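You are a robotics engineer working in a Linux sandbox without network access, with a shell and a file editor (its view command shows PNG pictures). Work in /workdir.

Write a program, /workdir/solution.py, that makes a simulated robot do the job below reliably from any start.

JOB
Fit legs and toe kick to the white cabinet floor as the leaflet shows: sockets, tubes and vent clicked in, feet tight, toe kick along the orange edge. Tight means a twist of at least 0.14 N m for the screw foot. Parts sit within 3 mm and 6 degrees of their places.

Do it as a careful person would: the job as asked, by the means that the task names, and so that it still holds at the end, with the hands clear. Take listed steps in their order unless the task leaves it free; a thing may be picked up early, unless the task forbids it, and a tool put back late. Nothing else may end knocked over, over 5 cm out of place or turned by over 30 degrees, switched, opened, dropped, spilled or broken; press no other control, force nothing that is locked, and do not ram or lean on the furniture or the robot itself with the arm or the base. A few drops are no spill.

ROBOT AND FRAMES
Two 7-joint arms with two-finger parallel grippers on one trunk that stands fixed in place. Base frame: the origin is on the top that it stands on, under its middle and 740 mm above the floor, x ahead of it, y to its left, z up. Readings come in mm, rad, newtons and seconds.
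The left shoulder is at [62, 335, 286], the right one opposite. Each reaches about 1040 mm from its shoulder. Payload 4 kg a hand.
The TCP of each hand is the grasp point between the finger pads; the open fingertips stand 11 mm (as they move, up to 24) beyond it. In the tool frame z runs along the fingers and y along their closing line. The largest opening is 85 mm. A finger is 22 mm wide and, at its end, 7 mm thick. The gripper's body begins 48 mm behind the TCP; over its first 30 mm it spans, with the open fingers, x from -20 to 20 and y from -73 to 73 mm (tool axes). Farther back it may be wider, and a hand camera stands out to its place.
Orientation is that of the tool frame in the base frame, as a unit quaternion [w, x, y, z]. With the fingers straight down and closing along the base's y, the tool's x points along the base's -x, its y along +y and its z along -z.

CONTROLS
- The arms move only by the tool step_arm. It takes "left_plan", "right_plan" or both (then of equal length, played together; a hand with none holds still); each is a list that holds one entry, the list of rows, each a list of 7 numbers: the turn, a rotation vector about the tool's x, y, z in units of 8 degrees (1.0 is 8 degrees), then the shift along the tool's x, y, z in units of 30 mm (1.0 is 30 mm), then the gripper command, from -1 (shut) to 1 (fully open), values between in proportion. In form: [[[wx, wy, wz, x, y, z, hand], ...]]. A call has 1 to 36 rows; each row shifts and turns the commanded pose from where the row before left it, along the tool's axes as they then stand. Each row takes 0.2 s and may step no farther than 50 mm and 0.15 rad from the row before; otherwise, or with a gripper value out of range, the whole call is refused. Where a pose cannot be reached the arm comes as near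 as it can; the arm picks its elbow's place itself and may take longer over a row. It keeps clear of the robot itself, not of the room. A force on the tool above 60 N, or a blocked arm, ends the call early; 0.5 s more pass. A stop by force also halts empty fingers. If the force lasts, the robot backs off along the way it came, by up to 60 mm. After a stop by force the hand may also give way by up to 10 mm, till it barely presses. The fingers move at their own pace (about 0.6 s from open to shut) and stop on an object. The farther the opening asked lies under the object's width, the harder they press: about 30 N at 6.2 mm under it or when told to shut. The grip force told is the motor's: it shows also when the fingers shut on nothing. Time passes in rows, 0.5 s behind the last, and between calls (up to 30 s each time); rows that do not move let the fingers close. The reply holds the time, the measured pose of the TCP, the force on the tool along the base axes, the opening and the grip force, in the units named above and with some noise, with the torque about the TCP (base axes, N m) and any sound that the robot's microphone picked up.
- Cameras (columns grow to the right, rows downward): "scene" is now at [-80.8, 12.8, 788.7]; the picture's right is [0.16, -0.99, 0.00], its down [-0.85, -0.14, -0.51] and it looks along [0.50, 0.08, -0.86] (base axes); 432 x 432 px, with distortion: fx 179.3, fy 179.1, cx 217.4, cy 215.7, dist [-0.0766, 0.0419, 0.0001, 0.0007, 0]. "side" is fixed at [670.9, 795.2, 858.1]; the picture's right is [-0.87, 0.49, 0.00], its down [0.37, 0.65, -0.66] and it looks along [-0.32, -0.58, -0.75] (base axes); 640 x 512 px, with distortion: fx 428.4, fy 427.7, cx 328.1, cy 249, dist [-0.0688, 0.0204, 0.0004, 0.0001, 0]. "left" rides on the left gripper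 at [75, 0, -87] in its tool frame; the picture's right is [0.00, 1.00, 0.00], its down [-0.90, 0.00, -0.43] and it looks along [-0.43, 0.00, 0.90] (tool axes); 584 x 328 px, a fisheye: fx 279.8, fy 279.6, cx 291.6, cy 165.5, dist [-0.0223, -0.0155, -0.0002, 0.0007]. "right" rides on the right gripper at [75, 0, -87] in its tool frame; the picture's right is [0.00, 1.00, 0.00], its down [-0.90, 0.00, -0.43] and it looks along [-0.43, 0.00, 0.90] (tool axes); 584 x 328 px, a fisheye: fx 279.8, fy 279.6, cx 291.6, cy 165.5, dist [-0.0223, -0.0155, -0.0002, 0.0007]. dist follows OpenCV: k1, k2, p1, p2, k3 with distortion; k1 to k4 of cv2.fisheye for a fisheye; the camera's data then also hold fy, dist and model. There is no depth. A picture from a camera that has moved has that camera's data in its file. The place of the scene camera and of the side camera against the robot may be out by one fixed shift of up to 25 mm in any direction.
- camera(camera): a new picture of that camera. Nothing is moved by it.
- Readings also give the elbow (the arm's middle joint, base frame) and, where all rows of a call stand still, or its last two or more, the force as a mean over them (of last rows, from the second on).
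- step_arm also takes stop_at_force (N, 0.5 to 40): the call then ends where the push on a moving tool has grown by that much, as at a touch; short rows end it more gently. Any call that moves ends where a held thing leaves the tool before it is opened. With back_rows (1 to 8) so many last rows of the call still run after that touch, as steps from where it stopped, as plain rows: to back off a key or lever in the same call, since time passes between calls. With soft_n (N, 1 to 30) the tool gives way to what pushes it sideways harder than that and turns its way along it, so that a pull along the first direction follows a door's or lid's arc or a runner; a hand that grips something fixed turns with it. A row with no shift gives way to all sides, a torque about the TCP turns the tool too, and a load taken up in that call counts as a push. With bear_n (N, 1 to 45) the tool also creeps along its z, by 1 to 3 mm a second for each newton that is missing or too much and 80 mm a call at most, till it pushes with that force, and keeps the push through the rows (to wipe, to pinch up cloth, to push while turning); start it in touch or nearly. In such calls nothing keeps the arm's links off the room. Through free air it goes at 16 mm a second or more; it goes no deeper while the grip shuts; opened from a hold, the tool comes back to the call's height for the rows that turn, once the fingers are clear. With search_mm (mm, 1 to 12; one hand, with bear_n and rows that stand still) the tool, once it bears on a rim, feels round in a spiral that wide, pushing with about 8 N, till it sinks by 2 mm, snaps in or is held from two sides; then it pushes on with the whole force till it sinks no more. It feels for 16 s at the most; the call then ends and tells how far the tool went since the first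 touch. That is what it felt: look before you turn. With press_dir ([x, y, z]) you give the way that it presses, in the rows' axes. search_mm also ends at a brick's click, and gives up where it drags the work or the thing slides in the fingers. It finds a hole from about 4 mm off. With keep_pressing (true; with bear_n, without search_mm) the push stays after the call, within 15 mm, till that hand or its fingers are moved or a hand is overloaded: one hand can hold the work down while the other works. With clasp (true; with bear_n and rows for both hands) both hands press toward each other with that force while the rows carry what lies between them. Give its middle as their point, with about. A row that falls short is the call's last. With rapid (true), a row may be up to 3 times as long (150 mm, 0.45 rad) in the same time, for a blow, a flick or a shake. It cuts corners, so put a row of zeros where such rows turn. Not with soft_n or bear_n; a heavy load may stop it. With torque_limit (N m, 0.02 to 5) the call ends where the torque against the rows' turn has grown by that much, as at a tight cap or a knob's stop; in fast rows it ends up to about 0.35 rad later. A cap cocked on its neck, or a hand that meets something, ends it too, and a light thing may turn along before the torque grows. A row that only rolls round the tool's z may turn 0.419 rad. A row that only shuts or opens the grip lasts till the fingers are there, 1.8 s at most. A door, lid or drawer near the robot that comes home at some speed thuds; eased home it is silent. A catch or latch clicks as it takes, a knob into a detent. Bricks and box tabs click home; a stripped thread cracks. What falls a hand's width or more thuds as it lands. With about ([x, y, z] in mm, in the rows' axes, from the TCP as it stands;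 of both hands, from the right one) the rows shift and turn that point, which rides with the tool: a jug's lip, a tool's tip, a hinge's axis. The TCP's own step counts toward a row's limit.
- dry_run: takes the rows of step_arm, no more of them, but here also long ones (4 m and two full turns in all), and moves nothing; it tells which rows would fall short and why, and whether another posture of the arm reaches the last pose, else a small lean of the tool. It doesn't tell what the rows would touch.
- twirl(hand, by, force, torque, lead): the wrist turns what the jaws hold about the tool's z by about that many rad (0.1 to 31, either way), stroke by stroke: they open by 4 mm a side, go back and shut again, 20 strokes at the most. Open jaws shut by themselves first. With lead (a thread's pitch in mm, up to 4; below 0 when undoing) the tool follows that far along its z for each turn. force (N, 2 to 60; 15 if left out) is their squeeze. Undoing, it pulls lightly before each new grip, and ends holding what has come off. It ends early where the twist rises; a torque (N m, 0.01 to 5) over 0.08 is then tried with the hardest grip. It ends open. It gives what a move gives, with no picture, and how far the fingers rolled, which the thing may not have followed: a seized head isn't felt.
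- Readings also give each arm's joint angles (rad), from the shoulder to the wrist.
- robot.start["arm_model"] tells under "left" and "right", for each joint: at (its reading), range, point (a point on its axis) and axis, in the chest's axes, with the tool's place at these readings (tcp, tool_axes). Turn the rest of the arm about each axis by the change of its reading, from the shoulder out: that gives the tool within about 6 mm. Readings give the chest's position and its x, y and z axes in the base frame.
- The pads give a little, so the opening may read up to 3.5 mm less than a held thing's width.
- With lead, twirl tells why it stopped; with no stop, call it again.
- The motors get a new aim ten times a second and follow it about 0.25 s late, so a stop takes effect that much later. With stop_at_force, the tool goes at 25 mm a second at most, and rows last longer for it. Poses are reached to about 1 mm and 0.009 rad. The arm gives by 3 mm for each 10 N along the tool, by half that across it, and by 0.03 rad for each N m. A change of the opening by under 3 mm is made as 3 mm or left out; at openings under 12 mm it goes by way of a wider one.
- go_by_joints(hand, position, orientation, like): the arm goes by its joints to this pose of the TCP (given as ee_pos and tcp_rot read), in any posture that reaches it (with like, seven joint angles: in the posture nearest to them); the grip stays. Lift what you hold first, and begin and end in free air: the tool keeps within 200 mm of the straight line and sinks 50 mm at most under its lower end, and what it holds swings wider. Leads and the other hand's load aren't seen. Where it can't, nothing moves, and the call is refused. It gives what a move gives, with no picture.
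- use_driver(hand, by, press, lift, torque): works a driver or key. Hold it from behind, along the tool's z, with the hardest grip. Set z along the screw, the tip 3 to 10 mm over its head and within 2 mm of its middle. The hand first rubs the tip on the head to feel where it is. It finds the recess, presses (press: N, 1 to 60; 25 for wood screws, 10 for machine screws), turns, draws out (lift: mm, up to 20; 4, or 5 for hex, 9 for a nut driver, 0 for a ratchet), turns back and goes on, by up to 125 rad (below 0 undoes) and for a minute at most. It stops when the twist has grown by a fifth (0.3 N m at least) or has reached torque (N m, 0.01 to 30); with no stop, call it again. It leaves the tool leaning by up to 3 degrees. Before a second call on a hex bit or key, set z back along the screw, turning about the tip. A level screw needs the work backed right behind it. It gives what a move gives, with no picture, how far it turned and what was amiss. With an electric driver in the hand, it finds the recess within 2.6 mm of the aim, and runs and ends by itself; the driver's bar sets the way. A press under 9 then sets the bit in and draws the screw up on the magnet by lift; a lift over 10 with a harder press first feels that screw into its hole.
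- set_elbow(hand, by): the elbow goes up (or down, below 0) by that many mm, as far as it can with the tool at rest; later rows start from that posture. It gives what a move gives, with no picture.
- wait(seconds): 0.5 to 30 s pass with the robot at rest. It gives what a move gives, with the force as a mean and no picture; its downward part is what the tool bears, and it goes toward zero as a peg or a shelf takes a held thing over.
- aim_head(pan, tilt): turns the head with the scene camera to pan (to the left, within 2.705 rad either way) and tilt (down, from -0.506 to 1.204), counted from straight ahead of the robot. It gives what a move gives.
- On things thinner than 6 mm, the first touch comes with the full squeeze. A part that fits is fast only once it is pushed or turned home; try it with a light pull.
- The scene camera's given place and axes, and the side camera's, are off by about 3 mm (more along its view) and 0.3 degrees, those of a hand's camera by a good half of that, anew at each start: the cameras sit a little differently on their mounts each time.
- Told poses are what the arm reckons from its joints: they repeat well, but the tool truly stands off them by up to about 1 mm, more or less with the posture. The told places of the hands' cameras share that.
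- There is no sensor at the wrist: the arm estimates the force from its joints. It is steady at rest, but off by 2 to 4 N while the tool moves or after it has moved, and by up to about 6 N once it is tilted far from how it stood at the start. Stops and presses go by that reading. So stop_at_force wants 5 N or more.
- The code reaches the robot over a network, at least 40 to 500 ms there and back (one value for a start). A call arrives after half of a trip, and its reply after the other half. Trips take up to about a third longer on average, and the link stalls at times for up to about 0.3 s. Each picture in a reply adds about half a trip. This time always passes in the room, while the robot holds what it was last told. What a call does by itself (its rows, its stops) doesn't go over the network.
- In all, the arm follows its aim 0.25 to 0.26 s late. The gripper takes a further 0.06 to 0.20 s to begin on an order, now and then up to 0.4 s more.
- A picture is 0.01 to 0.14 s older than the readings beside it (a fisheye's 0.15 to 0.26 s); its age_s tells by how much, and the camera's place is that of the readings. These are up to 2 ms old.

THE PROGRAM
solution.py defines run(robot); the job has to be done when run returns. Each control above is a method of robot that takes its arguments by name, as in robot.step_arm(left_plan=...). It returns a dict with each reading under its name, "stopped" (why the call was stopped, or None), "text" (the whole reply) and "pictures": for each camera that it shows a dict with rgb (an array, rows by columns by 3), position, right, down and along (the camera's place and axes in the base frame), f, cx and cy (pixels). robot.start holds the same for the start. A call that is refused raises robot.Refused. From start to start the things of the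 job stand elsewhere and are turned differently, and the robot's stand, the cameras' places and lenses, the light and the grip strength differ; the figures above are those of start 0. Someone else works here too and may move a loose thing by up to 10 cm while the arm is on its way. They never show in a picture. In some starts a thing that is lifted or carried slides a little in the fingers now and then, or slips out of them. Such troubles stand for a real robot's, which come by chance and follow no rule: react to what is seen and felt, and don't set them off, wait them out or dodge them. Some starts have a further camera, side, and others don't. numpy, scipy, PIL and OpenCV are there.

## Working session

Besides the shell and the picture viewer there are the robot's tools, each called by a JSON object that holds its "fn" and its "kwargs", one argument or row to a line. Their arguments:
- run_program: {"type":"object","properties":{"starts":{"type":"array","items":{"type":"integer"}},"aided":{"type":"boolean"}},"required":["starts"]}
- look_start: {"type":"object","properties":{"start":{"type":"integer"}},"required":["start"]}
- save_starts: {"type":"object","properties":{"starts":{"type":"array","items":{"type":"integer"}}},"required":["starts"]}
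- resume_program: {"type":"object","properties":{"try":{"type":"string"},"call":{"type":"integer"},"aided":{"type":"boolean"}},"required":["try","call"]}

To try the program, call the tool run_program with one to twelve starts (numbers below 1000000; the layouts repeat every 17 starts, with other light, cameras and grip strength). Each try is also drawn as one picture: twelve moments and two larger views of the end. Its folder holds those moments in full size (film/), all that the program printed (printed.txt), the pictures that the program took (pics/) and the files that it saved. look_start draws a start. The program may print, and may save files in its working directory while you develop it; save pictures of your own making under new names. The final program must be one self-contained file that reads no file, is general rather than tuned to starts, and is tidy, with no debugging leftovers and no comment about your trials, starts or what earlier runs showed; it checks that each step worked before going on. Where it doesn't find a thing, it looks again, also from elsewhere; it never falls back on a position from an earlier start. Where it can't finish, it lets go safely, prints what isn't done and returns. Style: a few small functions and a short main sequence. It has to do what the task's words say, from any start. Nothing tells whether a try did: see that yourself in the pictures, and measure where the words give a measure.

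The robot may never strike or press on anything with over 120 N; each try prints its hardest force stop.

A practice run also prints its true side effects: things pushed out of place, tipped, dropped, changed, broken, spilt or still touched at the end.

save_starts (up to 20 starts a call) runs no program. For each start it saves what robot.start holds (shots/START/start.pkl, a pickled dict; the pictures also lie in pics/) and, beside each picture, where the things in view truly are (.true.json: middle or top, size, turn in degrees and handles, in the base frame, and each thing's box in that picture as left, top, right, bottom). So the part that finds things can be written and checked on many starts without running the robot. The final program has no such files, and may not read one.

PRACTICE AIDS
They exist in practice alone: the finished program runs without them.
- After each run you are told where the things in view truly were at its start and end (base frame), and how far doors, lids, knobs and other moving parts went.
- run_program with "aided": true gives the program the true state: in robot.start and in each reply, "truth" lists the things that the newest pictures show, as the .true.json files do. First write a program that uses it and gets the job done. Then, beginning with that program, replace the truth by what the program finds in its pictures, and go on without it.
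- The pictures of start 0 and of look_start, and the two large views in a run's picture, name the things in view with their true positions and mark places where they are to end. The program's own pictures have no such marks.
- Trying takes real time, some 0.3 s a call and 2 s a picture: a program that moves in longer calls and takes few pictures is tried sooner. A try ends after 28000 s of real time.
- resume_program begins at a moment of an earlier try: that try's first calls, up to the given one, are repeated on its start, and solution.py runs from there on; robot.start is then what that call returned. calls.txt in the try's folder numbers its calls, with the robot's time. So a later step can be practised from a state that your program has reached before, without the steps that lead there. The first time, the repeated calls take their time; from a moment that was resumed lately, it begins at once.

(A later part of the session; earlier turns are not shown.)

```bash
cd /workdir; cat src/c_arm.py src/d_vision.py
```

```text
# ---------------------------------------------------------------- the arms

class Arm:
    """Kinematics of one arm. Its joints turn about z, y, z, y, z, y, z when it stands straight up."""

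    def __init__(self, start, hand):
        model = start["arm_model"][hand]
        chest, tool = frame(*start["chest position"]), frame(*model["tcp"])
        chest[:3, :3] = np.transpose(start["chest axes"])
        tool[:3, :3] = Rotation.from_matrix(np.transpose(model["tool_axes"])).as_matrix()
        self.hand, self.limits, self.at = hand, np.array(model["range"]), np.array(model["at"])
        self.tool, self.points = chest @ tool, apply(chest, np.array(model["point"]))
        self.axes = unit(np.array(model["axis"]) @ chest[:3, :3].T)
        self.tool, self.points, self.axes = self.forward(np.zeros(7))
        self.at = np.zeros(7)
        self.shoulder = self.points[1]

    def forward(self, angles):
        """Tool pose, joint places and joint axes for one posture or a stack of them."""
        vectors = (angles - self.at)[..., None] * self.axes
        turns = Rotation.from_rotvec(vectors.reshape(-1, 3)).as_matrix().reshape(*angles.shape, 3, 3)
        pose = np.zeros(angles.shape[:-1] + (4, 4)) + np.eye(4)
        points, axes = [], []
        for i in range(7):
            points.append(pose[..., :3, :3] @ self.points[i] + pose[..., :3, 3])
            axes.append(pose[..., :3, :3] @ self.axes[i])
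            pose[..., :3, :3] = pose[..., :3, :3] @ turns[..., i, :, :]
            pose[..., :3, 3] = points[-1] - pose[..., :3, :3] @ self.points[i]
        return pose @ self.tool, np.stack(points, -2), np.stack(axes, -2)

    def follow(self, goals, angles, rounds=6):
        """Postures near the given ones that reach the goals, and which of them are good."""
        for _ in range(rounds):
            poses, points, axes = self.forward(angles)
            error = np.c_[(goals - poses)[:, :3, 3] / 300, turn_of(goals @ inv(poses))]
            jacobian = np.concatenate([np.cross(axes, poses[:, None, :3, 3] - points) / 300, axes], -1)
            square = jacobian.swapaxes(1, 2) @ jacobian + 2e-4 * np.eye(6)
            angles = angles + np.clip(jacobian @ np.linalg.solve(square, error[..., None]), -0.4, 0.4)[..., 0]
        within = (angles > self.limits[:, 0] + 0.06) & (angles < self.limits[:, 1] - 0.06)
        return angles, within.all(1) & (abs(error).max(1) < 0.004) & (angles[:, 3] > 0.3)

    def reach(self, goals, swivel=0.0):
        """Elbow-up postures for the goals with the third joint at about swivel, and which are good."""
        upper, fore = norm(self.points[3] - self.shoulder), norm(self.points[5] - self.points[3])
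        wrist = goals[:, :3, 3] - norm(self.tool[:3, 3] - self.points[5]) * goals[:, :3, 2] - self.shoulder
        bend = np.arccos(np.clip(((wrist ** 2).sum(1) - upper ** 2 - fore ** 2) / (2 * upper * fore), -1, 1))
        ahead, aside = fore * np.sin(bend) * np.cos(swivel), fore * np.sin(bend) * np.sin(swivel)
        out = np.sqrt(np.maximum(wrist[:, 0] ** 2 + wrist[:, 1] ** 2 - aside ** 2, 1))
        pan = np.arctan2(wrist[:, 1], wrist[:, 0]) - np.arctan2(aside, out)
        lean = np.arctan2(out, wrist[:, 2]) - np.arctan2(ahead, upper + fore * np.cos(bend))
        signs = np.sign(self.axes[:, 1:].sum(1))
        angles = np.c_[pan, lean, swivel + 0 * pan, bend, np.zeros((len(goals), 3))]
        straight = self.forward(angles * signs)[0][:, :3, :3] @ self.tool[:3, :3].T
        rest = straight.swapaxes(1, 2) @ goals[:, :3, :3] @ self.tool[:3, :3].T
        flip = np.where(rest[:, 0, 2] < -0.3 * abs(rest[:, 1, 2]), -1, 1)
        angles[:, 4] = np.arctan2(flip * rest[:, 1, 2], flip * rest[:, 0, 2])
        angles[:, 5] = flip * np.arccos(np.clip(rest[:, 2, 2], -1, 1))
        angles[:, 6] = np.arctan2(flip * rest[:, 2, 1], -flip * rest[:, 2, 0])
        return self.follow(goals, (angles * signs + np.pi) % (2 * np.pi) - np.pi, 4)

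    def spine(self, angles):
        """Points along the middle of the links, from above the shoulder to the gripper's body."""
        poses, joints, _ = self.forward(angles)
        knots = [joints[..., 1, :], joints[..., 3, :], joints[..., 5, :], poses[..., :3, 3]]
        shares = ((0.45, 0.6, 0.8, 1.0), (0.2, 0.4, 0.6, 0.8, 1.0), (0.2, 0.4, 0.6, 0.8))
        return np.stack([a + share * (b - a) for a, b, some in zip(knots, knots[1:], shares) for share in some], -2)


class Relief:
    """Heights of everything on the table, on a grid."""

    CELL, CORNER, SHAPE = 2.0, np.array([-240.0, -900.0]), (560, 900)

    def __init__(self, heights, things):
        self.heights = heights.copy()
        for thing in things:
            for solid in thing.kind.solids:
                points = apply(thing.pose, solid.skin(8))
                cells = np.round((points[:, :2] - self.CORNER) / self.CELL).astype(np.int32)[:, ::-1]
                layer = cv2.fillConvexPoly(np.zeros_like(heights), cv2.convexHull(cells), points[:, 2].max())
                self.heights = np.maximum(self.heights, layer)
        self.heights = cv2.dilate(self.heights, np.ones((3, 3)))

    @classmethod
    def cells(cls):
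        return cls.CORNER + cls.CELL * lattice(*map(np.arange, cls.SHAPE))

    def height(self, points):
        cells = np.clip(np.round((points[..., :2] - self.CORNER) / self.CELL), 0, np.array(self.SHAPE) - 1).astype(int)
        return self.heights[cells[..., 0], cells[..., 1]]

    def clearance(self, poses, points):
        """For each pose, the least height of the points above what lies under them."""
        chunks = (apply(poses[i:i + 500], points) for i in range(0, len(poses), 500))
        return np.concatenate([np.zeros(0)] + [(c[..., 2] - self.height(c)).min(-1) for c in chunks])


class Robot:
    """The robot's controls, with the newest readings kept at hand."""

    def __init__(self, controls):
        self.controls, self.reading = controls, controls.start
        self.arms = {hand: Arm(controls.start, hand) for hand in HANDS}
        self.opening = {hand: 85.0 for hand in HANDS}
        self.clicks = 0

    def call(self, control, **arguments):
        """Run a control and return why it was stopped, or None."""
        reply = getattr(self.controls, control)(**arguments)
        self.reading = {**self.reading, **reply}
        self.clicks += any(word in str(reply.get("heard")) for word in ("snap", "click"))
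        return reply["stopped"]

    def pose(self, hand):
        pose = frame(*self.reading[hand + "_ee_pos"])
        pose[:3, :3] = Rotation.from_quat(np.roll(self.reading[hand + "_tcp_rot"], -1)).as_matrix()
        return pose

    def angles(self, hand):
        return np.array(self.reading[hand + "_joint angles"])

    def width(self, hand):
        return self.reading[hand + "_width"]

    def force(self, hand):
        return np.array(self.reading[hand + "_ft_force"])

    def rows(self, hand, steps, **options):
        plan = [[*map(float, step), self.opening[hand] / 42.5 - 1] for step in steps]
        return self.call("step_arm", **{hand + "_plan": [plan]}, **options)

    def move(self, hand, goal, stride=25.0, **options):
        """Take the tool straight to the goal, by at most stride a row."""
        change = inv(self.pose(hand)) @ goal
        turn, shift = turn_of(change), change[:3, 3]
        count = int(np.clip(np.ceil(max(norm(shift) / stride, norm(turn) / 0.12)), 1, 36))
        shifts = Rotation.from_rotvec(np.outer(np.arange(count) / count, -turn)).apply(shift / count)
        return self.rows(hand, [(*np.degrees(turn / count) / 8, *step / 30) for step in shifts], **options)

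    def nudge(self, hand, x=0.0, y=0.0, z=0.0, stride=25.0, **options):
        return self.move(hand, shifted(self.pose(hand), x, y, z), stride, **options)

    def grip(self, hand, opening):
        self.opening[hand] = float(np.clip(opening, 0, 85))
        self.rows(hand, np.zeros((2, 6)))

    def swing(self, hand, angles):
        """Go to a posture by the joints, in pieces that keep the tool near a straight line."""
        postures = np.linspace(self.angles(hand), angles, 21)
        poses = self.arms[hand].forward(postures)[0]
        places = poses[:, :3, 3]
        bow = norm(places - np.linspace(places[0], places[-1], 21), axis=1).max()
        if bow > 150 or places[:, 2].min() < min(places[0, 2], places[-1, 2]) - 30:
            return self.swing(hand, postures[10]) or self.swing(hand, angles)
        quaternion = np.roll(Rotation.from_matrix(poses[-1, :3, :3]).as_quat(), 1)
        try:
            return self.call("go_by_joints", hand=hand, position=places[-1].tolist(),
                             orientation=quaternion.tolist(), like=angles.tolist())
        except self.controls.Refused as refusal:
            return str(refusal)


def other(hand):
    return HANDS[hand == "left"]


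def links_clear(arm, postures, relief, neighbour):
    """Which postures keep the links off the table's load and off the other arm, given by its spine."""
    spine = arm.spine(postures)
    hull = spine[:, :-2, None] + 56 * np.array([[1, 0, 0], [-1, 0, 0], [0, 1, 0], [0, -1, 0], [0, 0, -1]])
    apart = norm(spine[:, :, None] - neighbour, axis=-1).min((1, 2))
    return ((hull[..., 2] - relief.height(hull)).min((1, 2)) > 0) & (apart > 150)


def plan_path(arm, start, goal, relief, cloud, neighbour):
    """Postures from start to goal between which the gripper and its load, the cloud, pass freely."""
    ends = arm.forward(np.array([start, goal]))[0]
    least = np.minimum(relief.clearance(ends, cloud) - 1, 20)

    def free(a, b):
        postures = np.linspace(a, b, int(abs(b - a).max() / 0.02) + 2)
        needed = np.full(len(postures), 20.0)
        for end, slack in zip((start, goal), least):
            needed = np.minimum(needed, slack + 100 * abs(postures - end).max(1))
        return ((relief.clearance(arm.forward(postures)[0], cloud) >= needed).all()
                and links_clear(arm, postures[1:], relief, neighbour).all())

    if free(start, goal):
        return [goal]
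    rises = (50, 110, 200, 320)
    exits = []
    for end, pose in zip((start, goal), ends):
        postures, good = arm.follow(np.array([shifted(pose, z=z) for z in rises]), np.tile(end, (len(rises), 1)), 10)
        exits.append([end] + [posture for posture in postures[good] if free(end, posture)])
    routes = [[a, b] for a, b in product(*exits)]
    random = np.random.default_rng(0)
    for spread in np.linspace(0.1, 0.8, 250):
        a, b = (some[random.integers(len(some))] for some in exits)
        via = a + random.uniform(0.2, 0.8) * (b - a) + spread * random.normal(size=7) * [1, 0.6, 0.5, 0.6, 0.5, 0.6, 1]
        routes.append([a, np.clip(via, arm.limits[:, 0] + 0.1, arm.limits[:, 1] - 0.1), b])
    routes.sort(key=lambda route: norm(np.diff([start, *route, goal], axis=0), axis=1).sum() + 0.4 * len(route))
    for route in routes:
        if all(free(a, b) for a, b in zip(route, route[1:])):
            return [posture for posture in route if posture is not start and posture is not goal] + [goal]
    return None


# ---------------------------------------------------------------- seeing

MAST = [box((-132, 66), (-34, 34), (70, 108), ROBOT), Round(46, 0, 0, 75, ROBOT)] + [
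    box((-40 - 0.235 * z, 20 - 0.235 * z), (-28, 28), (108 + z, 148 + z), ROBOT) for z in range(0, 400, 40)]


LEVELS = {0: (1, 1), HOLLOW: (0.15, 0.15), DARK: (0.15, 0.5), LIGHT: (0.7, 2.0), METAL: (0.7, 2.0), WHITE: (1.5, 2.4)}  # side, top


def ramp(values, zero, one):
    return np.clip((values - zero) / (one - zero), 0, 1)


def robot_clouds(robot):
    """Clouds of points, each round a convex piece of the robot."""
    clouds = [solid.skin(20) for solid in MAST]
    ball = 56 * unit(box((-1, 1), (-1, 1), (-1, 1), ROBOT).skin(1))
    for hand, arm in robot.arms.items():
        clouds += [apply(robot.pose(hand), cloud) for cloud in finger_clouds(robot.width(hand))]
        clouds.append(Round(50, 0, 0, arm.shoulder[2] + 55, ROBOT, *arm.points[0, :2]).skin(30))
        spine = np.vstack([arm.shoulder, arm.spine(robot.angles(hand))[:-3]])
        clouds += [np.vstack([a + ball, b + ball]) for a, b in zip(spine, spine[1:])]
    return clouds


def finger_clouds(width):
    clouds = [solid.skin(8) for solid in finger_solids(width)]
    for i, side in ((2, -1), (5, 1)):
        clouds[i] = np.vstack([clouds[i] - [0, 0, 7], box((-18, 18), (20 * side, 72 * side), (-90, -66), ROBOT).skin(8)])
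    return clouds + [box((-36, 36), (-40, 40), (-100, -82), ROBOT).skin(8)]


class View:
    """A picture from a hand's fisheye camera."""

    def __init__(self, picture, hand, hidden, panel=None):
        """hidden: clouds of points, each round a convex piece of the robot."""
        self.hand, self.picture, self.hidden = hand, picture, hidden
        self.pose = frame(*picture["position"])
        self.pose[:3, :3] = np.transpose([picture["right"], picture["down"], picture["along"]])
        self.pose[:3, :3] = Rotation.from_matrix(self.pose[:3, :3]).as_matrix()
        red, green, blue = cv2.split(picture["rgb"].astype(np.float32))
        tint = green - (red + blue) / 2
        table = (tint > 0.12 * green) & (green > np.maximum(blue, 40))
        level, cast = (np.median(green[table]), np.median(tint[table])) if table.sum() > 2000 else (100.0, 20.0)
        self.level, self.tint, self.warmth = green / level, tint / cast, (red - blue) / level
        self.lay_panel(panel)

    @property
    def eye(self):
        return self.pose[:3, 3]

    def project(self, points):
        x, y, z = np.moveaxis((points - self.eye) @ self.pose[:3, :3], -1, 0)
        radius = np.hypot(x, y) + 1e-9
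        angle = np.minimum(np.arctan2(radius, z), 1.45)
        scale = angle * np.polyval([*self.picture["dist"][::-1], 1], angle ** 2) / radius
        lens = self.picture
        return np.stack([lens["f"] * x * scale + lens["cx"], lens["fy"] * y * scale + lens["cy"]], -1)

    def covered(self, clouds):
        mask = np.zeros(self.level.shape, np.uint8)
        for cloud in clouds:
            ahead = cloud[unit(cloud - self.eye) @ self.pose[:3, 2] > 0.15]
            if len(ahead) > 2:
                cv2.fillConvexPoly(mask, cv2.convexHull(np.round(self.project(ahead)).astype(np.int32)), 1)
        return mask

    @cached_property
    def free(self):
        """1 where the picture shows the room, 0 at its rim and where the robot is in the way."""
        rows, columns = np.indices(self.level.shape)
        inside = np.hypot(columns - self.picture["cx"], rows - self.picture["cy"]) < 0.96 * self.picture["f"]
        return (inside & (cv2.dilate(self.covered(self.hidden), np.ones((5, 5))) == 0)).astype(np.float32)

    def hide(self, cloud):
        self.free *= cv2.dilate(self.covered([cloud]), np.ones((7, 7))) == 0

    def lay_panel(self, panel):
        """Note where the cabinet floor's top lies in the picture."""
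        self.on_panel = self.covered([] if panel is None else [apply(panel, PANEL_FACE)]).astype(np.float32)
        vars(self).pop("classes", None)

    @cached_property
    def classes(self):
        """How far each pixel is ground (table or cabinet floor), dark or light, and whether it counts."""
        ground = ramp(self.tint / np.maximum(self.level, 0.05), 0.35, 0.65) * ramp(self.level, 0.28, 0.45)
        seen = self.on_panel * self.free > 0
        if seen.sum() > 500:
            ground = np.maximum(ground, seen * ramp(self.level / np.percentile(self.level[seen], 70), 0.8, 0.9))
        rest = (1 - ground) * ramp(abs(self.warmth) / np.maximum(self.level, 0.5), 0.45, 0.25)
        light = ramp(self.level, 0.65, 0.95)
        classes = np.dstack([ground, rest * (1 - light), rest * light, np.ones_like(light)])
        return (classes * self.free[..., None]).astype(np.float32)


def sample(image, pixels):
    return cv2.remap(image, pixels.astype(np.float32), None, cv2.INTER_LINEAR)


def expected_level(view, kind, pose, points):
    """How bright the view should be in line with these points of the part's frame; the table is 1."""
    eye = apply(inv(pose), view.eye[None])[0]
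    rays = unit(points - eye + np.array([[0, 0, 0], [0.013, 0.007, 0], [0, 0.005, 0.011], [-0.004, 0.012, -0.006]])[:, None])
    depths, shades = kind.cast(eye, rays)
    hits = rays * np.minimum(depths, 1e4)[..., None]
    normals = np.linalg.svd((hits - hits.mean(0)).swapaxes(0, 1))[2][:, 2]
    upward = ramp(-np.sign((normals * rays[0]).sum(1)) * (normals @ pose[2, :3]), 0.1, 0.9)
    side, top = np.transpose([LEVELS[shade] for shade in shades[0]])
    backdrop = 1 + 1.3 * sample(view.on_panel, view.project(apply(pose, points))[None])[0]
    return np.where(shades[0], side + upward * (top - side), backdrop)


def outline(view, kind, pose):
    """Points of the part at which the view should show an edge, ways across it, and the step in brightness."""
    eye = apply(inv(pose), view.eye[None])[0]
    spacing = norm(eye - kind.middle) / 70
    points, ways = (np.vstack(some) for some in zip(*(solid.edges(spacing, eye) for solid in kind.solids)))
    across = unit(np.cross(ways, points - eye))
    before, after = (expected_level(view, kind, pose, points + 0.15 * side * across) for side in (-1, 1))
    shown = (abs(np.log(after / before)) > 0.5) & (sample(view.free, view.project(apply(pose, points))[None])[0] > 0.99)
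    return points[shown], across[shown], (after - before)[shown]


def edge_profiles(view, kind, place, values, offsets):
    """Edge strength across each point of the outline, and how each value moves those points, in pixels."""
    pose = place(view, values)
    points, across, steps = outline(view, kind, pose)
    if not len(points):
        return np.zeros((0, len(offsets))), np.zeros((0, len(values)))
    pixels = view.project(apply(pose, points))
    normals = unit(view.project(apply(pose, points + 0.1 * across)) - pixels)
    moves = [((view.project(apply(place(view, values + 0.01 * step), points)) - pixels) * normals).sum(1) / 0.01
             for step in np.eye(len(values))]
    normals = normals[:, None]
    line, sideways = pixels[:, None] + offsets[:, None] * normals, normals[..., ::-1] * [1, -1]
    rise = sum(way * sample(view.level, line + 0.7 * way * normals + side * sideways)
               for way, side in product((-1, 1), (-1, 0, 1))) / 3
    strength = np.maximum(rise * np.sign(steps)[:, None], 0) / (abs(steps)[:, None] + 0.15)
    return strength * (sample(view.free, line) > 0.99), np.transpose(moves)


def fit(views, kind, place, spread, start=None):
    """Lay the part's outline on the edges in the views.

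    place(view, values) gives its pose; spread tells how far from zero each value may well be.
    Returns the values, the share of the outline that lies on edges, and the values' uncertainty.
    """
    spread = np.array(spread, float)
    values = np.zeros(len(spread)) if start is None else np.array(start, float)
    random = np.random.default_rng(0)
    for stage in range(4):
        span = 6 if stage or start is not None else 40
        offsets = np.arange(-span, span + 0.1, 0.5)
        strength, moves = map(np.vstack, zip(*(edge_profiles(view, kind, place, values, offsets) for view in views)))
        if len(moves) < 12:
            return values, 0.0, spread
        change = np.zeros(len(values))
        for scale in (1.0, 0.4, 0.15) if span > 6 else ():
            tries = change + scale * spread * random.normal(size=(1500, len(values))) * (np.arange(1500)[:, None] > 0)
            blurred = cv2.GaussianBlur(strength, (0, 1), 1 + 2 * scale)
            columns = np.clip(np.round(2 * (tries @ moves.T + span)).astype(int), 0, len(offsets) - 1)
            merit = (blurred / (blurred + 0.12))[np.arange(len(moves)), columns].mean(1)
            change = tries[np.argmax(merit - 0.008 * ((tries / spread) ** 2).sum(1))]
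        for window in (2.0, 1.5, 1.2, 1.0, 1.0, 1.0, 1.0, 1.0):
            nearby = np.exp(-0.5 * ((offsets - (moves @ change)[:, None]) / window) ** 2)
            energy = (nearby * strength ** 2).sum(1) + 1e-9
            found = (nearby * strength ** 2) @ offsets / energy
            trust = energy / (energy + 0.012 * nearby.sum(1)) / (1 + ((found - moves @ change) / (0.5 * window)) ** 2)
            stiffness = moves.T @ (trust[:, None] * moves) + np.diag(spread ** -2.0)
            change = np.linalg.solve(stiffness, moves.T @ (trust * found) - values / spread ** 2)
        values = values + change
    return values, float((trust > 0.3).mean()), np.sqrt(np.diag(inv(stiffness)))


def fit_resting(views, thing, spread=(3, 3, 5)):
    """The thing's pose slid and turned on its support to suit the views, and how well it then suits them."""
    middle, pose = thing.middle, thing.pose
    turns = len(thing.kind.yaws(pose, 30)) > 1

    def place(view, values):
        return frame(*middle + values[[0, 1, 3]], yaw=values[2] * turns) @ frame(*-middle) @ pose

    values, share, _ = fit(views, thing.kind, place, [*spread, 3 if thing.kind is BOARD else 1e-3])
    return place(None, values), share


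def fit_held(view, kind, tool, hold, spread):
    """The tool's pose in the held part's frame, as the view shows it, and how well that suits the view."""
    turns = kind in (SOCKET, CLIP)

    def place(view, values):
        return tool @ frame(*values[:3], pitch=values[3]) @ inv(hold) @ frame(yaw=values[4] * turns)

    values, share, _ = fit([view], kind, place, spread)
    return inv(place(None, values)) @ tool, share


def peg_turn(view, pose):
    """By how many degrees a socket at this pose must be turned to have its pegs where the view shows them."""
    eye = apply(inv(pose), view.eye[None])[0]
    points = lattice(np.arange(-32, 32, 0.5), np.arange(-32, 32, 0.5), [0.0]).reshape(-1, 3)
    points = points[(abs(norm(points, axis=1) - 22) < 9)]
    plate = Round(25.6, 0, 10.7, 37, DARK).entry(eye, unit(points - eye))
    pixels = view.project(apply(pose, points))[None]
    shown = np.isinf(plate) & (sample(view.free, pixels)[0] > 0.99)
    if shown.sum() < 100:
        return 0.0
    level = sample(view.level, pixels)[0][shown]
    darkness = ramp(level, 0.9 * np.median(level), 0.25)
    merits = []
    for turn in range(0, 90, 2):
        back = frame(yaw=-turn)
        spot = apply(back, eye[None])[0]
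        pegs = SOCKET.cast(spot, unit(apply(back, points[shown]) - spot))[1] > 0
        merits.append((darkness[pegs] - 0.3).sum())
    return 2.0 * np.argmax(merits)


def calibrate(views, panel):
    """The cabinet floor's pose, and for each hand the shift and turn that its camera's told pose needs."""
    def correction(hand, values):
        x, y, z, *angles = values[3:].reshape(2, 6)[HANDS.index(hand)]
        return frame(x, y, z, *angles)

    def place(view, values):
        pose = panel @ frame(values[0], values[1], 0, values[2])
        return pose if view is None else view.pose @ inv(correction(view.hand, values)) @ inv(view.pose) @ pose

    values, _, _ = fit(views, PANEL, place, [3, 3, 1] + 2 * [2, 2, 2, 0.25, 0.25, 0.25], np.zeros(15))
    return place(None, values), {hand: correction(hand, values) for hand in HANDS}
```

```bash
cd /workdir; cat src/e_find.py src/f_plan.py
```

```text
# ---------------------------------------------------------------- finding things

PIXEL = 3.0
EVIDENCE = {0: (1, -0.6, -0.6), HOLLOW: (-1, 1, -1), DARK: (-1, 1, -1), LIGHT: (-1, -0.3, 1), METAL: (-0.7, 0.3, 1),
            WHITE: (-1, -1, 1)}   # what ground, dark and light say for a shade; 0 is the margin round a part


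def level_points(cells, z):
    return np.concatenate([cells, (z + 0 * cells[..., 0])[..., None]], -1)


@lru_cache(None)
def stencil(kind, rest, yaw):
    """The part as seen from above: for each layer of height, what each cell says for it."""
    pose = frame(yaw=yaw) @ kind.rests[rest]
    reach = np.ceil(abs(apply(pose, kind.points)[:, :2]).max(0) / PIXEL) + 3
    cells = level_points(PIXEL * lattice(*(np.arange(-n, n + 1) for n in reach)), 0)
    eye = apply(inv(pose), np.array([[0, 0, 1e5]]))[0]
    depth, shades = kind.cast(eye, unit(apply(inv(pose), cells) - eye))
    heights = np.where(shades, 1e5 - depth, -1).astype(np.float32)
    heights = np.where(shades, heights, cv2.dilate(heights, np.ones((5, 5))))
    shades[shades == HOLLOW] = DARK if kind is not PANEL else WHITE
    weights = np.zeros(shades.shape + (3,), np.float32)
    for shade in np.unique(shades):
        group = (shades == shade) & (heights >= 0)
        weights[group] = np.array(EVIDENCE[shade]) / group.sum() / len(np.unique(shades))
    layers = 8 * np.round(heights / 8)
    return {z: weights * (layers == z)[..., None] for z in np.unique(layers[heights >= 0])}


def best_views(views, thing, count=3):
    """The views that show the thing largest, from above and with the least in the way."""
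    def merit(view):
        sight = view.eye - thing.middle
        shown = sample(view.free, view.project(apply(thing.pose, thing.kind.points[::7]))[None]).mean()
        return shown ** 2 * sight[2] ** 2 / norm(sight) ** 4
    merits = np.array([merit(view) for view in views])
    return [views[i] for i in np.argsort(-merits)[:count] if merits[i] > 0.15 * merits.max()]


def support_under(panel, points):
    """The height of the table or the cabinet floor under the points."""
    if panel is None:
        return np.zeros(points.shape[:-1])
    return PANEL_TOP * (abs((points[..., :2] - panel[:2, 3]) @ panel[:2, :2]) < (113, 180)).all(-1)


class Search:
    """A search for parts in a stretch of the table, in the views laid over each other at several heights."""

    def __init__(self, views, panel, low=(-100, -790), high=(760, 790)):
        self.views, self.layers = views, {}
        self.cells = lattice(*(np.arange(a, b, PIXEL) for a, b in zip(low, high)))
        self.support = support_under(panel, self.cells)

    def layer(self, z):
        if z not in self.layers:
            points, total = level_points(self.cells, self.support + z), 1e-4
            for view in self.views:
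                distance = norm(view.eye - points, axis=-1)
                weight = ((view.eye[2] - points[..., 2]) / distance) ** 6 * (400 / distance) ** 2
                total = total + weight[..., None] * sample(view.classes, view.project(points))
            self.layers[z] = (total[..., :3] / (total[..., 3:] + 0.02)).astype(np.float32)
        return self.layers[z]

    def scores(self, kind, rest, yaw):
        total = 0
        for z, weights in stencil(kind, rest, yaw).items():
            rows, columns = np.array(weights.shape[:2]) // 2
            layer = cv2.copyMakeBorder(self.layer(z), rows, rows, columns, columns, cv2.BORDER_CONSTANT)
            total = total + cv2.matchTemplate(layer, weights, cv2.TM_CCORR)
        return total

    def find(self, kind, count, barred=False, doubt=0.0):
        """Likely places of the part as (merit, thing), up to count for each resting pose.

        barred: cells to leave out. doubt: what an unusual resting pose loses in merit; None leaves those out.
        """
        large, found = np.ptp(kind.points, axis=0).max() > 200, []
        for rest, (_, _, unusual) in enumerate(kind.leans):
            if unusual and doubt is None:
                continue
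            yaws = kind.yaws(kind.rests[rest], 5 if large else 15)
            scores = np.array([self.scores(kind, rest, yaw) for yaw in yaws])
            best = np.where(barred, -1, scores.max(0))
            for _ in range(count):
                cell = np.unravel_index(best.argmax(), best.shape)
                if best[cell] < 0.25:
                    break
                pose = frame(*self.cells[cell], self.support[cell], yaws[scores[:, cell[0], cell[1]].argmax()])
                thing = Thing(kind, pose @ kind.rests[rest])
                views = best_views(self.views, thing)
                for spread in ((5, 5, 2) if large else (3, 3, 7), (1.5, 1.5, 1.5)):
                    thing.pose, share = fit_resting(views, thing, spread)
                found.append((best[cell] + share - (doubt if unusual else 0), thing))
                best[norm(self.cells - self.cells[cell], axis=-1) < 28] = -1
        return sorted(found, key=lambda entry: -entry[0])


def footprint(thing, cells, margin):
    """Which cells of an even grid lie under the thing, or within the margin of it."""
    size = cells[1, 0, 0] - cells[0, 0, 0]
    mask = np.zeros(cells.shape[:2], np.uint8)
    corners = np.round((apply(thing.pose, thing.kind.points)[:, :2] - cells[0, 0]) / size).astype(np.int32)
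    cv2.fillConvexPoly(mask, cv2.convexHull(corners[:, ::-1].copy()), 1)
    return cv2.dilate(mask, disc(margin / size)) > 0


def disc(radius):
    return cv2.getStructuringElement(cv2.MORPH_ELLIPSE, (2 * round(radius) + 1,) * 2)


def overlap(a, b):
    """Whether two things cannot both be where they are thought to be."""
    def depth(one, two):
        points = apply(inv(two.pose) @ one.pose, np.vstack([one.kind.middle, one.kind.points]))
        return (np.ptp(two.kind.points, axis=0) / 2 - abs(points - two.kind.middle)).min(1).max()
    return norm(a.middle - b.middle) < 220 and max(depth(a, b), depth(b, a)) > 7


def orange_side_first(views, panel):
    """The cabinet floor's pose, turned so that the orange edge lies toward its -x."""
    def orange(x):
        edge = apply(panel, lattice([x - 2, x, x + 2], np.arange(-70, 71, 10), [9, PANEL_TOP]).reshape(1, -1, 3))
        return sum((sample(view.warmth * view.free, view.project(edge)) > 0.8).sum() for view in views)
    return panel if orange(-113) >= orange(113) else panel @ frame(yaw=180)


def bare_cells(views, panel):
    """Which cells of the relief some view shows as bare table or cabinet floor."""
    cells = Relief.cells()
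    points = level_points(cells, support_under(panel, cells) + 2)
    bare = np.zeros(Relief.SHAPE, bool)
    for view in views:
        steep = unit(view.eye - points)[..., 2] > 0.6
        bare |= steep & (sample(view.classes[..., 0].copy(), view.project(points)) > 0.6)
    return bare


def table_and_leaflet(bare):
    """The cells of the table, and those under the leaflet: the one wide thing on it that is not the cabinet floor."""
    def filled(mask):
        count, labels, stats, _ = cv2.connectedComponentsWithStats(mask)
        if count < 2:
            return mask > 0
        largest = cv2.findNonZero((labels == 1 + stats[1:, cv2.CC_STAT_AREA].argmax()).astype(np.uint8))
        return cv2.fillConvexPoly(np.zeros_like(mask), cv2.convexHull(largest), 1) > 0

    table = filled(cv2.morphologyEx(bare.astype(np.uint8), cv2.MORPH_OPEN, disc(3)))
    hidden = (table & ~bare).astype(np.uint8)
    return table, filled(cv2.morphologyEx(hidden, cv2.MORPH_OPEN, np.ones((45, 130), np.uint8)))


# ---------------------------------------------------------------- choosing grasps

HOVER = 70.0


def opening_for(width):
    return min(85.0, width + 14)


def hover_over(tools):
    """The poses from which the tool comes down, with the part staying between the pads."""
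    across = tools[..., :3, 1]
    hovers = tools.copy()
    hovers[..., :3, 3] += HOVER * unit(np.array([0, 0, 1]) - across * across[..., 2:])
    return hovers


def postures_for(arm, tools, relief, neighbour):
    """For each tool pose, a posture at the hover from which the arm can come down, and its cost (inf if none)."""
    postures, costs = np.zeros((len(tools), 7)), np.full(len(tools), np.inf)
    for swivel in (0.0, 0.7, -0.7, 1.3, -1.3):
        todo = np.flatnonzero(np.isinf(costs) & (norm(tools[:, :3, 3] - 310 * tools[:, :3, 2] - arm.shoulder, axis=1) < 735))
        if not len(todo):
            break
        low, good = arm.reach(tools[todo], swivel)
        if not good.any():
            continue
        todo, low = todo[good], low[good]
        high, good = arm.follow(hover_over(tools[todo]), low, 4)
        good &= (abs(high - low).max(1) < 0.9) & links_clear(arm, low, relief, neighbour)
        good &= links_clear(arm, high, relief, neighbour)
        room = np.minimum(*(np.minimum(q - arm.limits[:, 0], arm.limits[:, 1] - q).min(1) for q in (low, high)))
        strain = 0.3 * abs(swivel) + 3 * np.maximum(0.3 - room, 0) + 2 * np.maximum(0.6 - low[:, 3], 0)
        postures[todo[good]], costs[todo[good]] = high[good], strain[good]
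    return postures, costs


def tool_costs(tools, widths, relief):
    """What speaks against these tool poses round a resting part: leaning and tight room; inf if they don't fit."""
    costs = np.full(len(tools), np.inf)
    lean, roll = np.arccos(np.clip(-tools[:, 2, 2], -1, 1)), abs(tools[:, 2, 1])
    for width in np.unique(widths):
        todo = np.flatnonzero((widths == width) & (lean < 1.35) & (roll < 0.52))
        cloud = np.vstack([gripper_points(opening_for(width)), finger_solids(width)[0].skin(8),
                           finger_solids(width)[3].skin(8)])
        for points in (cloud[::9], cloud):
            todo = todo[relief.clearance(tools[todo], points) > 0.8]
        todo = todo[relief.clearance(hover_over(tools[todo]), cloud[::3]) > 10]
        roomy = gripper_points(opening_for(width), 6.0)
        roomy = roomy[roomy[:, 2] < tip_reach(width) - 12]
        tight = relief.clearance(tools[todo], roomy) < 0
        costs[todo] = 0.8 * lean[todo] ** 2 + 2 * roll[todo] + 0.6 * tight
    return costs


Options = namedtuple("Options", "costs tools postures")     # each by pose, grasp and spin


def options(kind, poses, relief, arms, grasps=None):
    """For each hand: what it costs to hold the part at each pose by each grasp, at each spin about its axis.

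    arms: for each hand, its arm and the spine of the other one.
    """
    holds, widths, _ = grasps or kind.grasps
    spins = np.array([frame(yaw=yaw) for yaw in np.arange(0, 360, 360 / (kind.symmetry or 24))])
    tools = np.array(poses)[:, None, None] @ spins @ holds[:, None]
    flat = tools.reshape(-1, 4, 4)
    common = tool_costs(flat, np.broadcast_to(widths[:, None], tools.shape[:3]).ravel(), relief)
    fitting, found = np.isfinite(common), {}
    for hand, (arm, neighbour) in arms.items():
        costs, postures = common.copy(), np.zeros((len(flat), 7))
        postures[fitting], strain = postures_for(arm, flat[fitting], relief, neighbour)
        costs[fitting] += strain
        found[hand] = Options(costs.reshape(tools.shape[:3]), tools, postures.reshape(*tools.shape[:3], 7))
    return found


def may_fit_with(kind, holds, widths):
    """Which grasps will do for fitting the part, not just for moving it."""
    upright = -holds[:, 2, 2]
    if kind is SOCKET:      # the camera has to see the pegs
        sight = unit(apply(holds, np.array([[75.0, 0, -87]]))[:, 0])
        return (widths < 45) & (upright > 0.6) & (sight[:, 2] < 0.87)
    if kind is FOOT:        # the wrist has to turn it
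        return upright > 0.995
    if kind is VENT:
        return (widths < 20) & (abs(holds[:, 1, 3]) < 12) & (upright > 0.85)
    return upright > {TUBE: 0.45, CLIP: 0.8, BOARD: 0.9}[kind]
```

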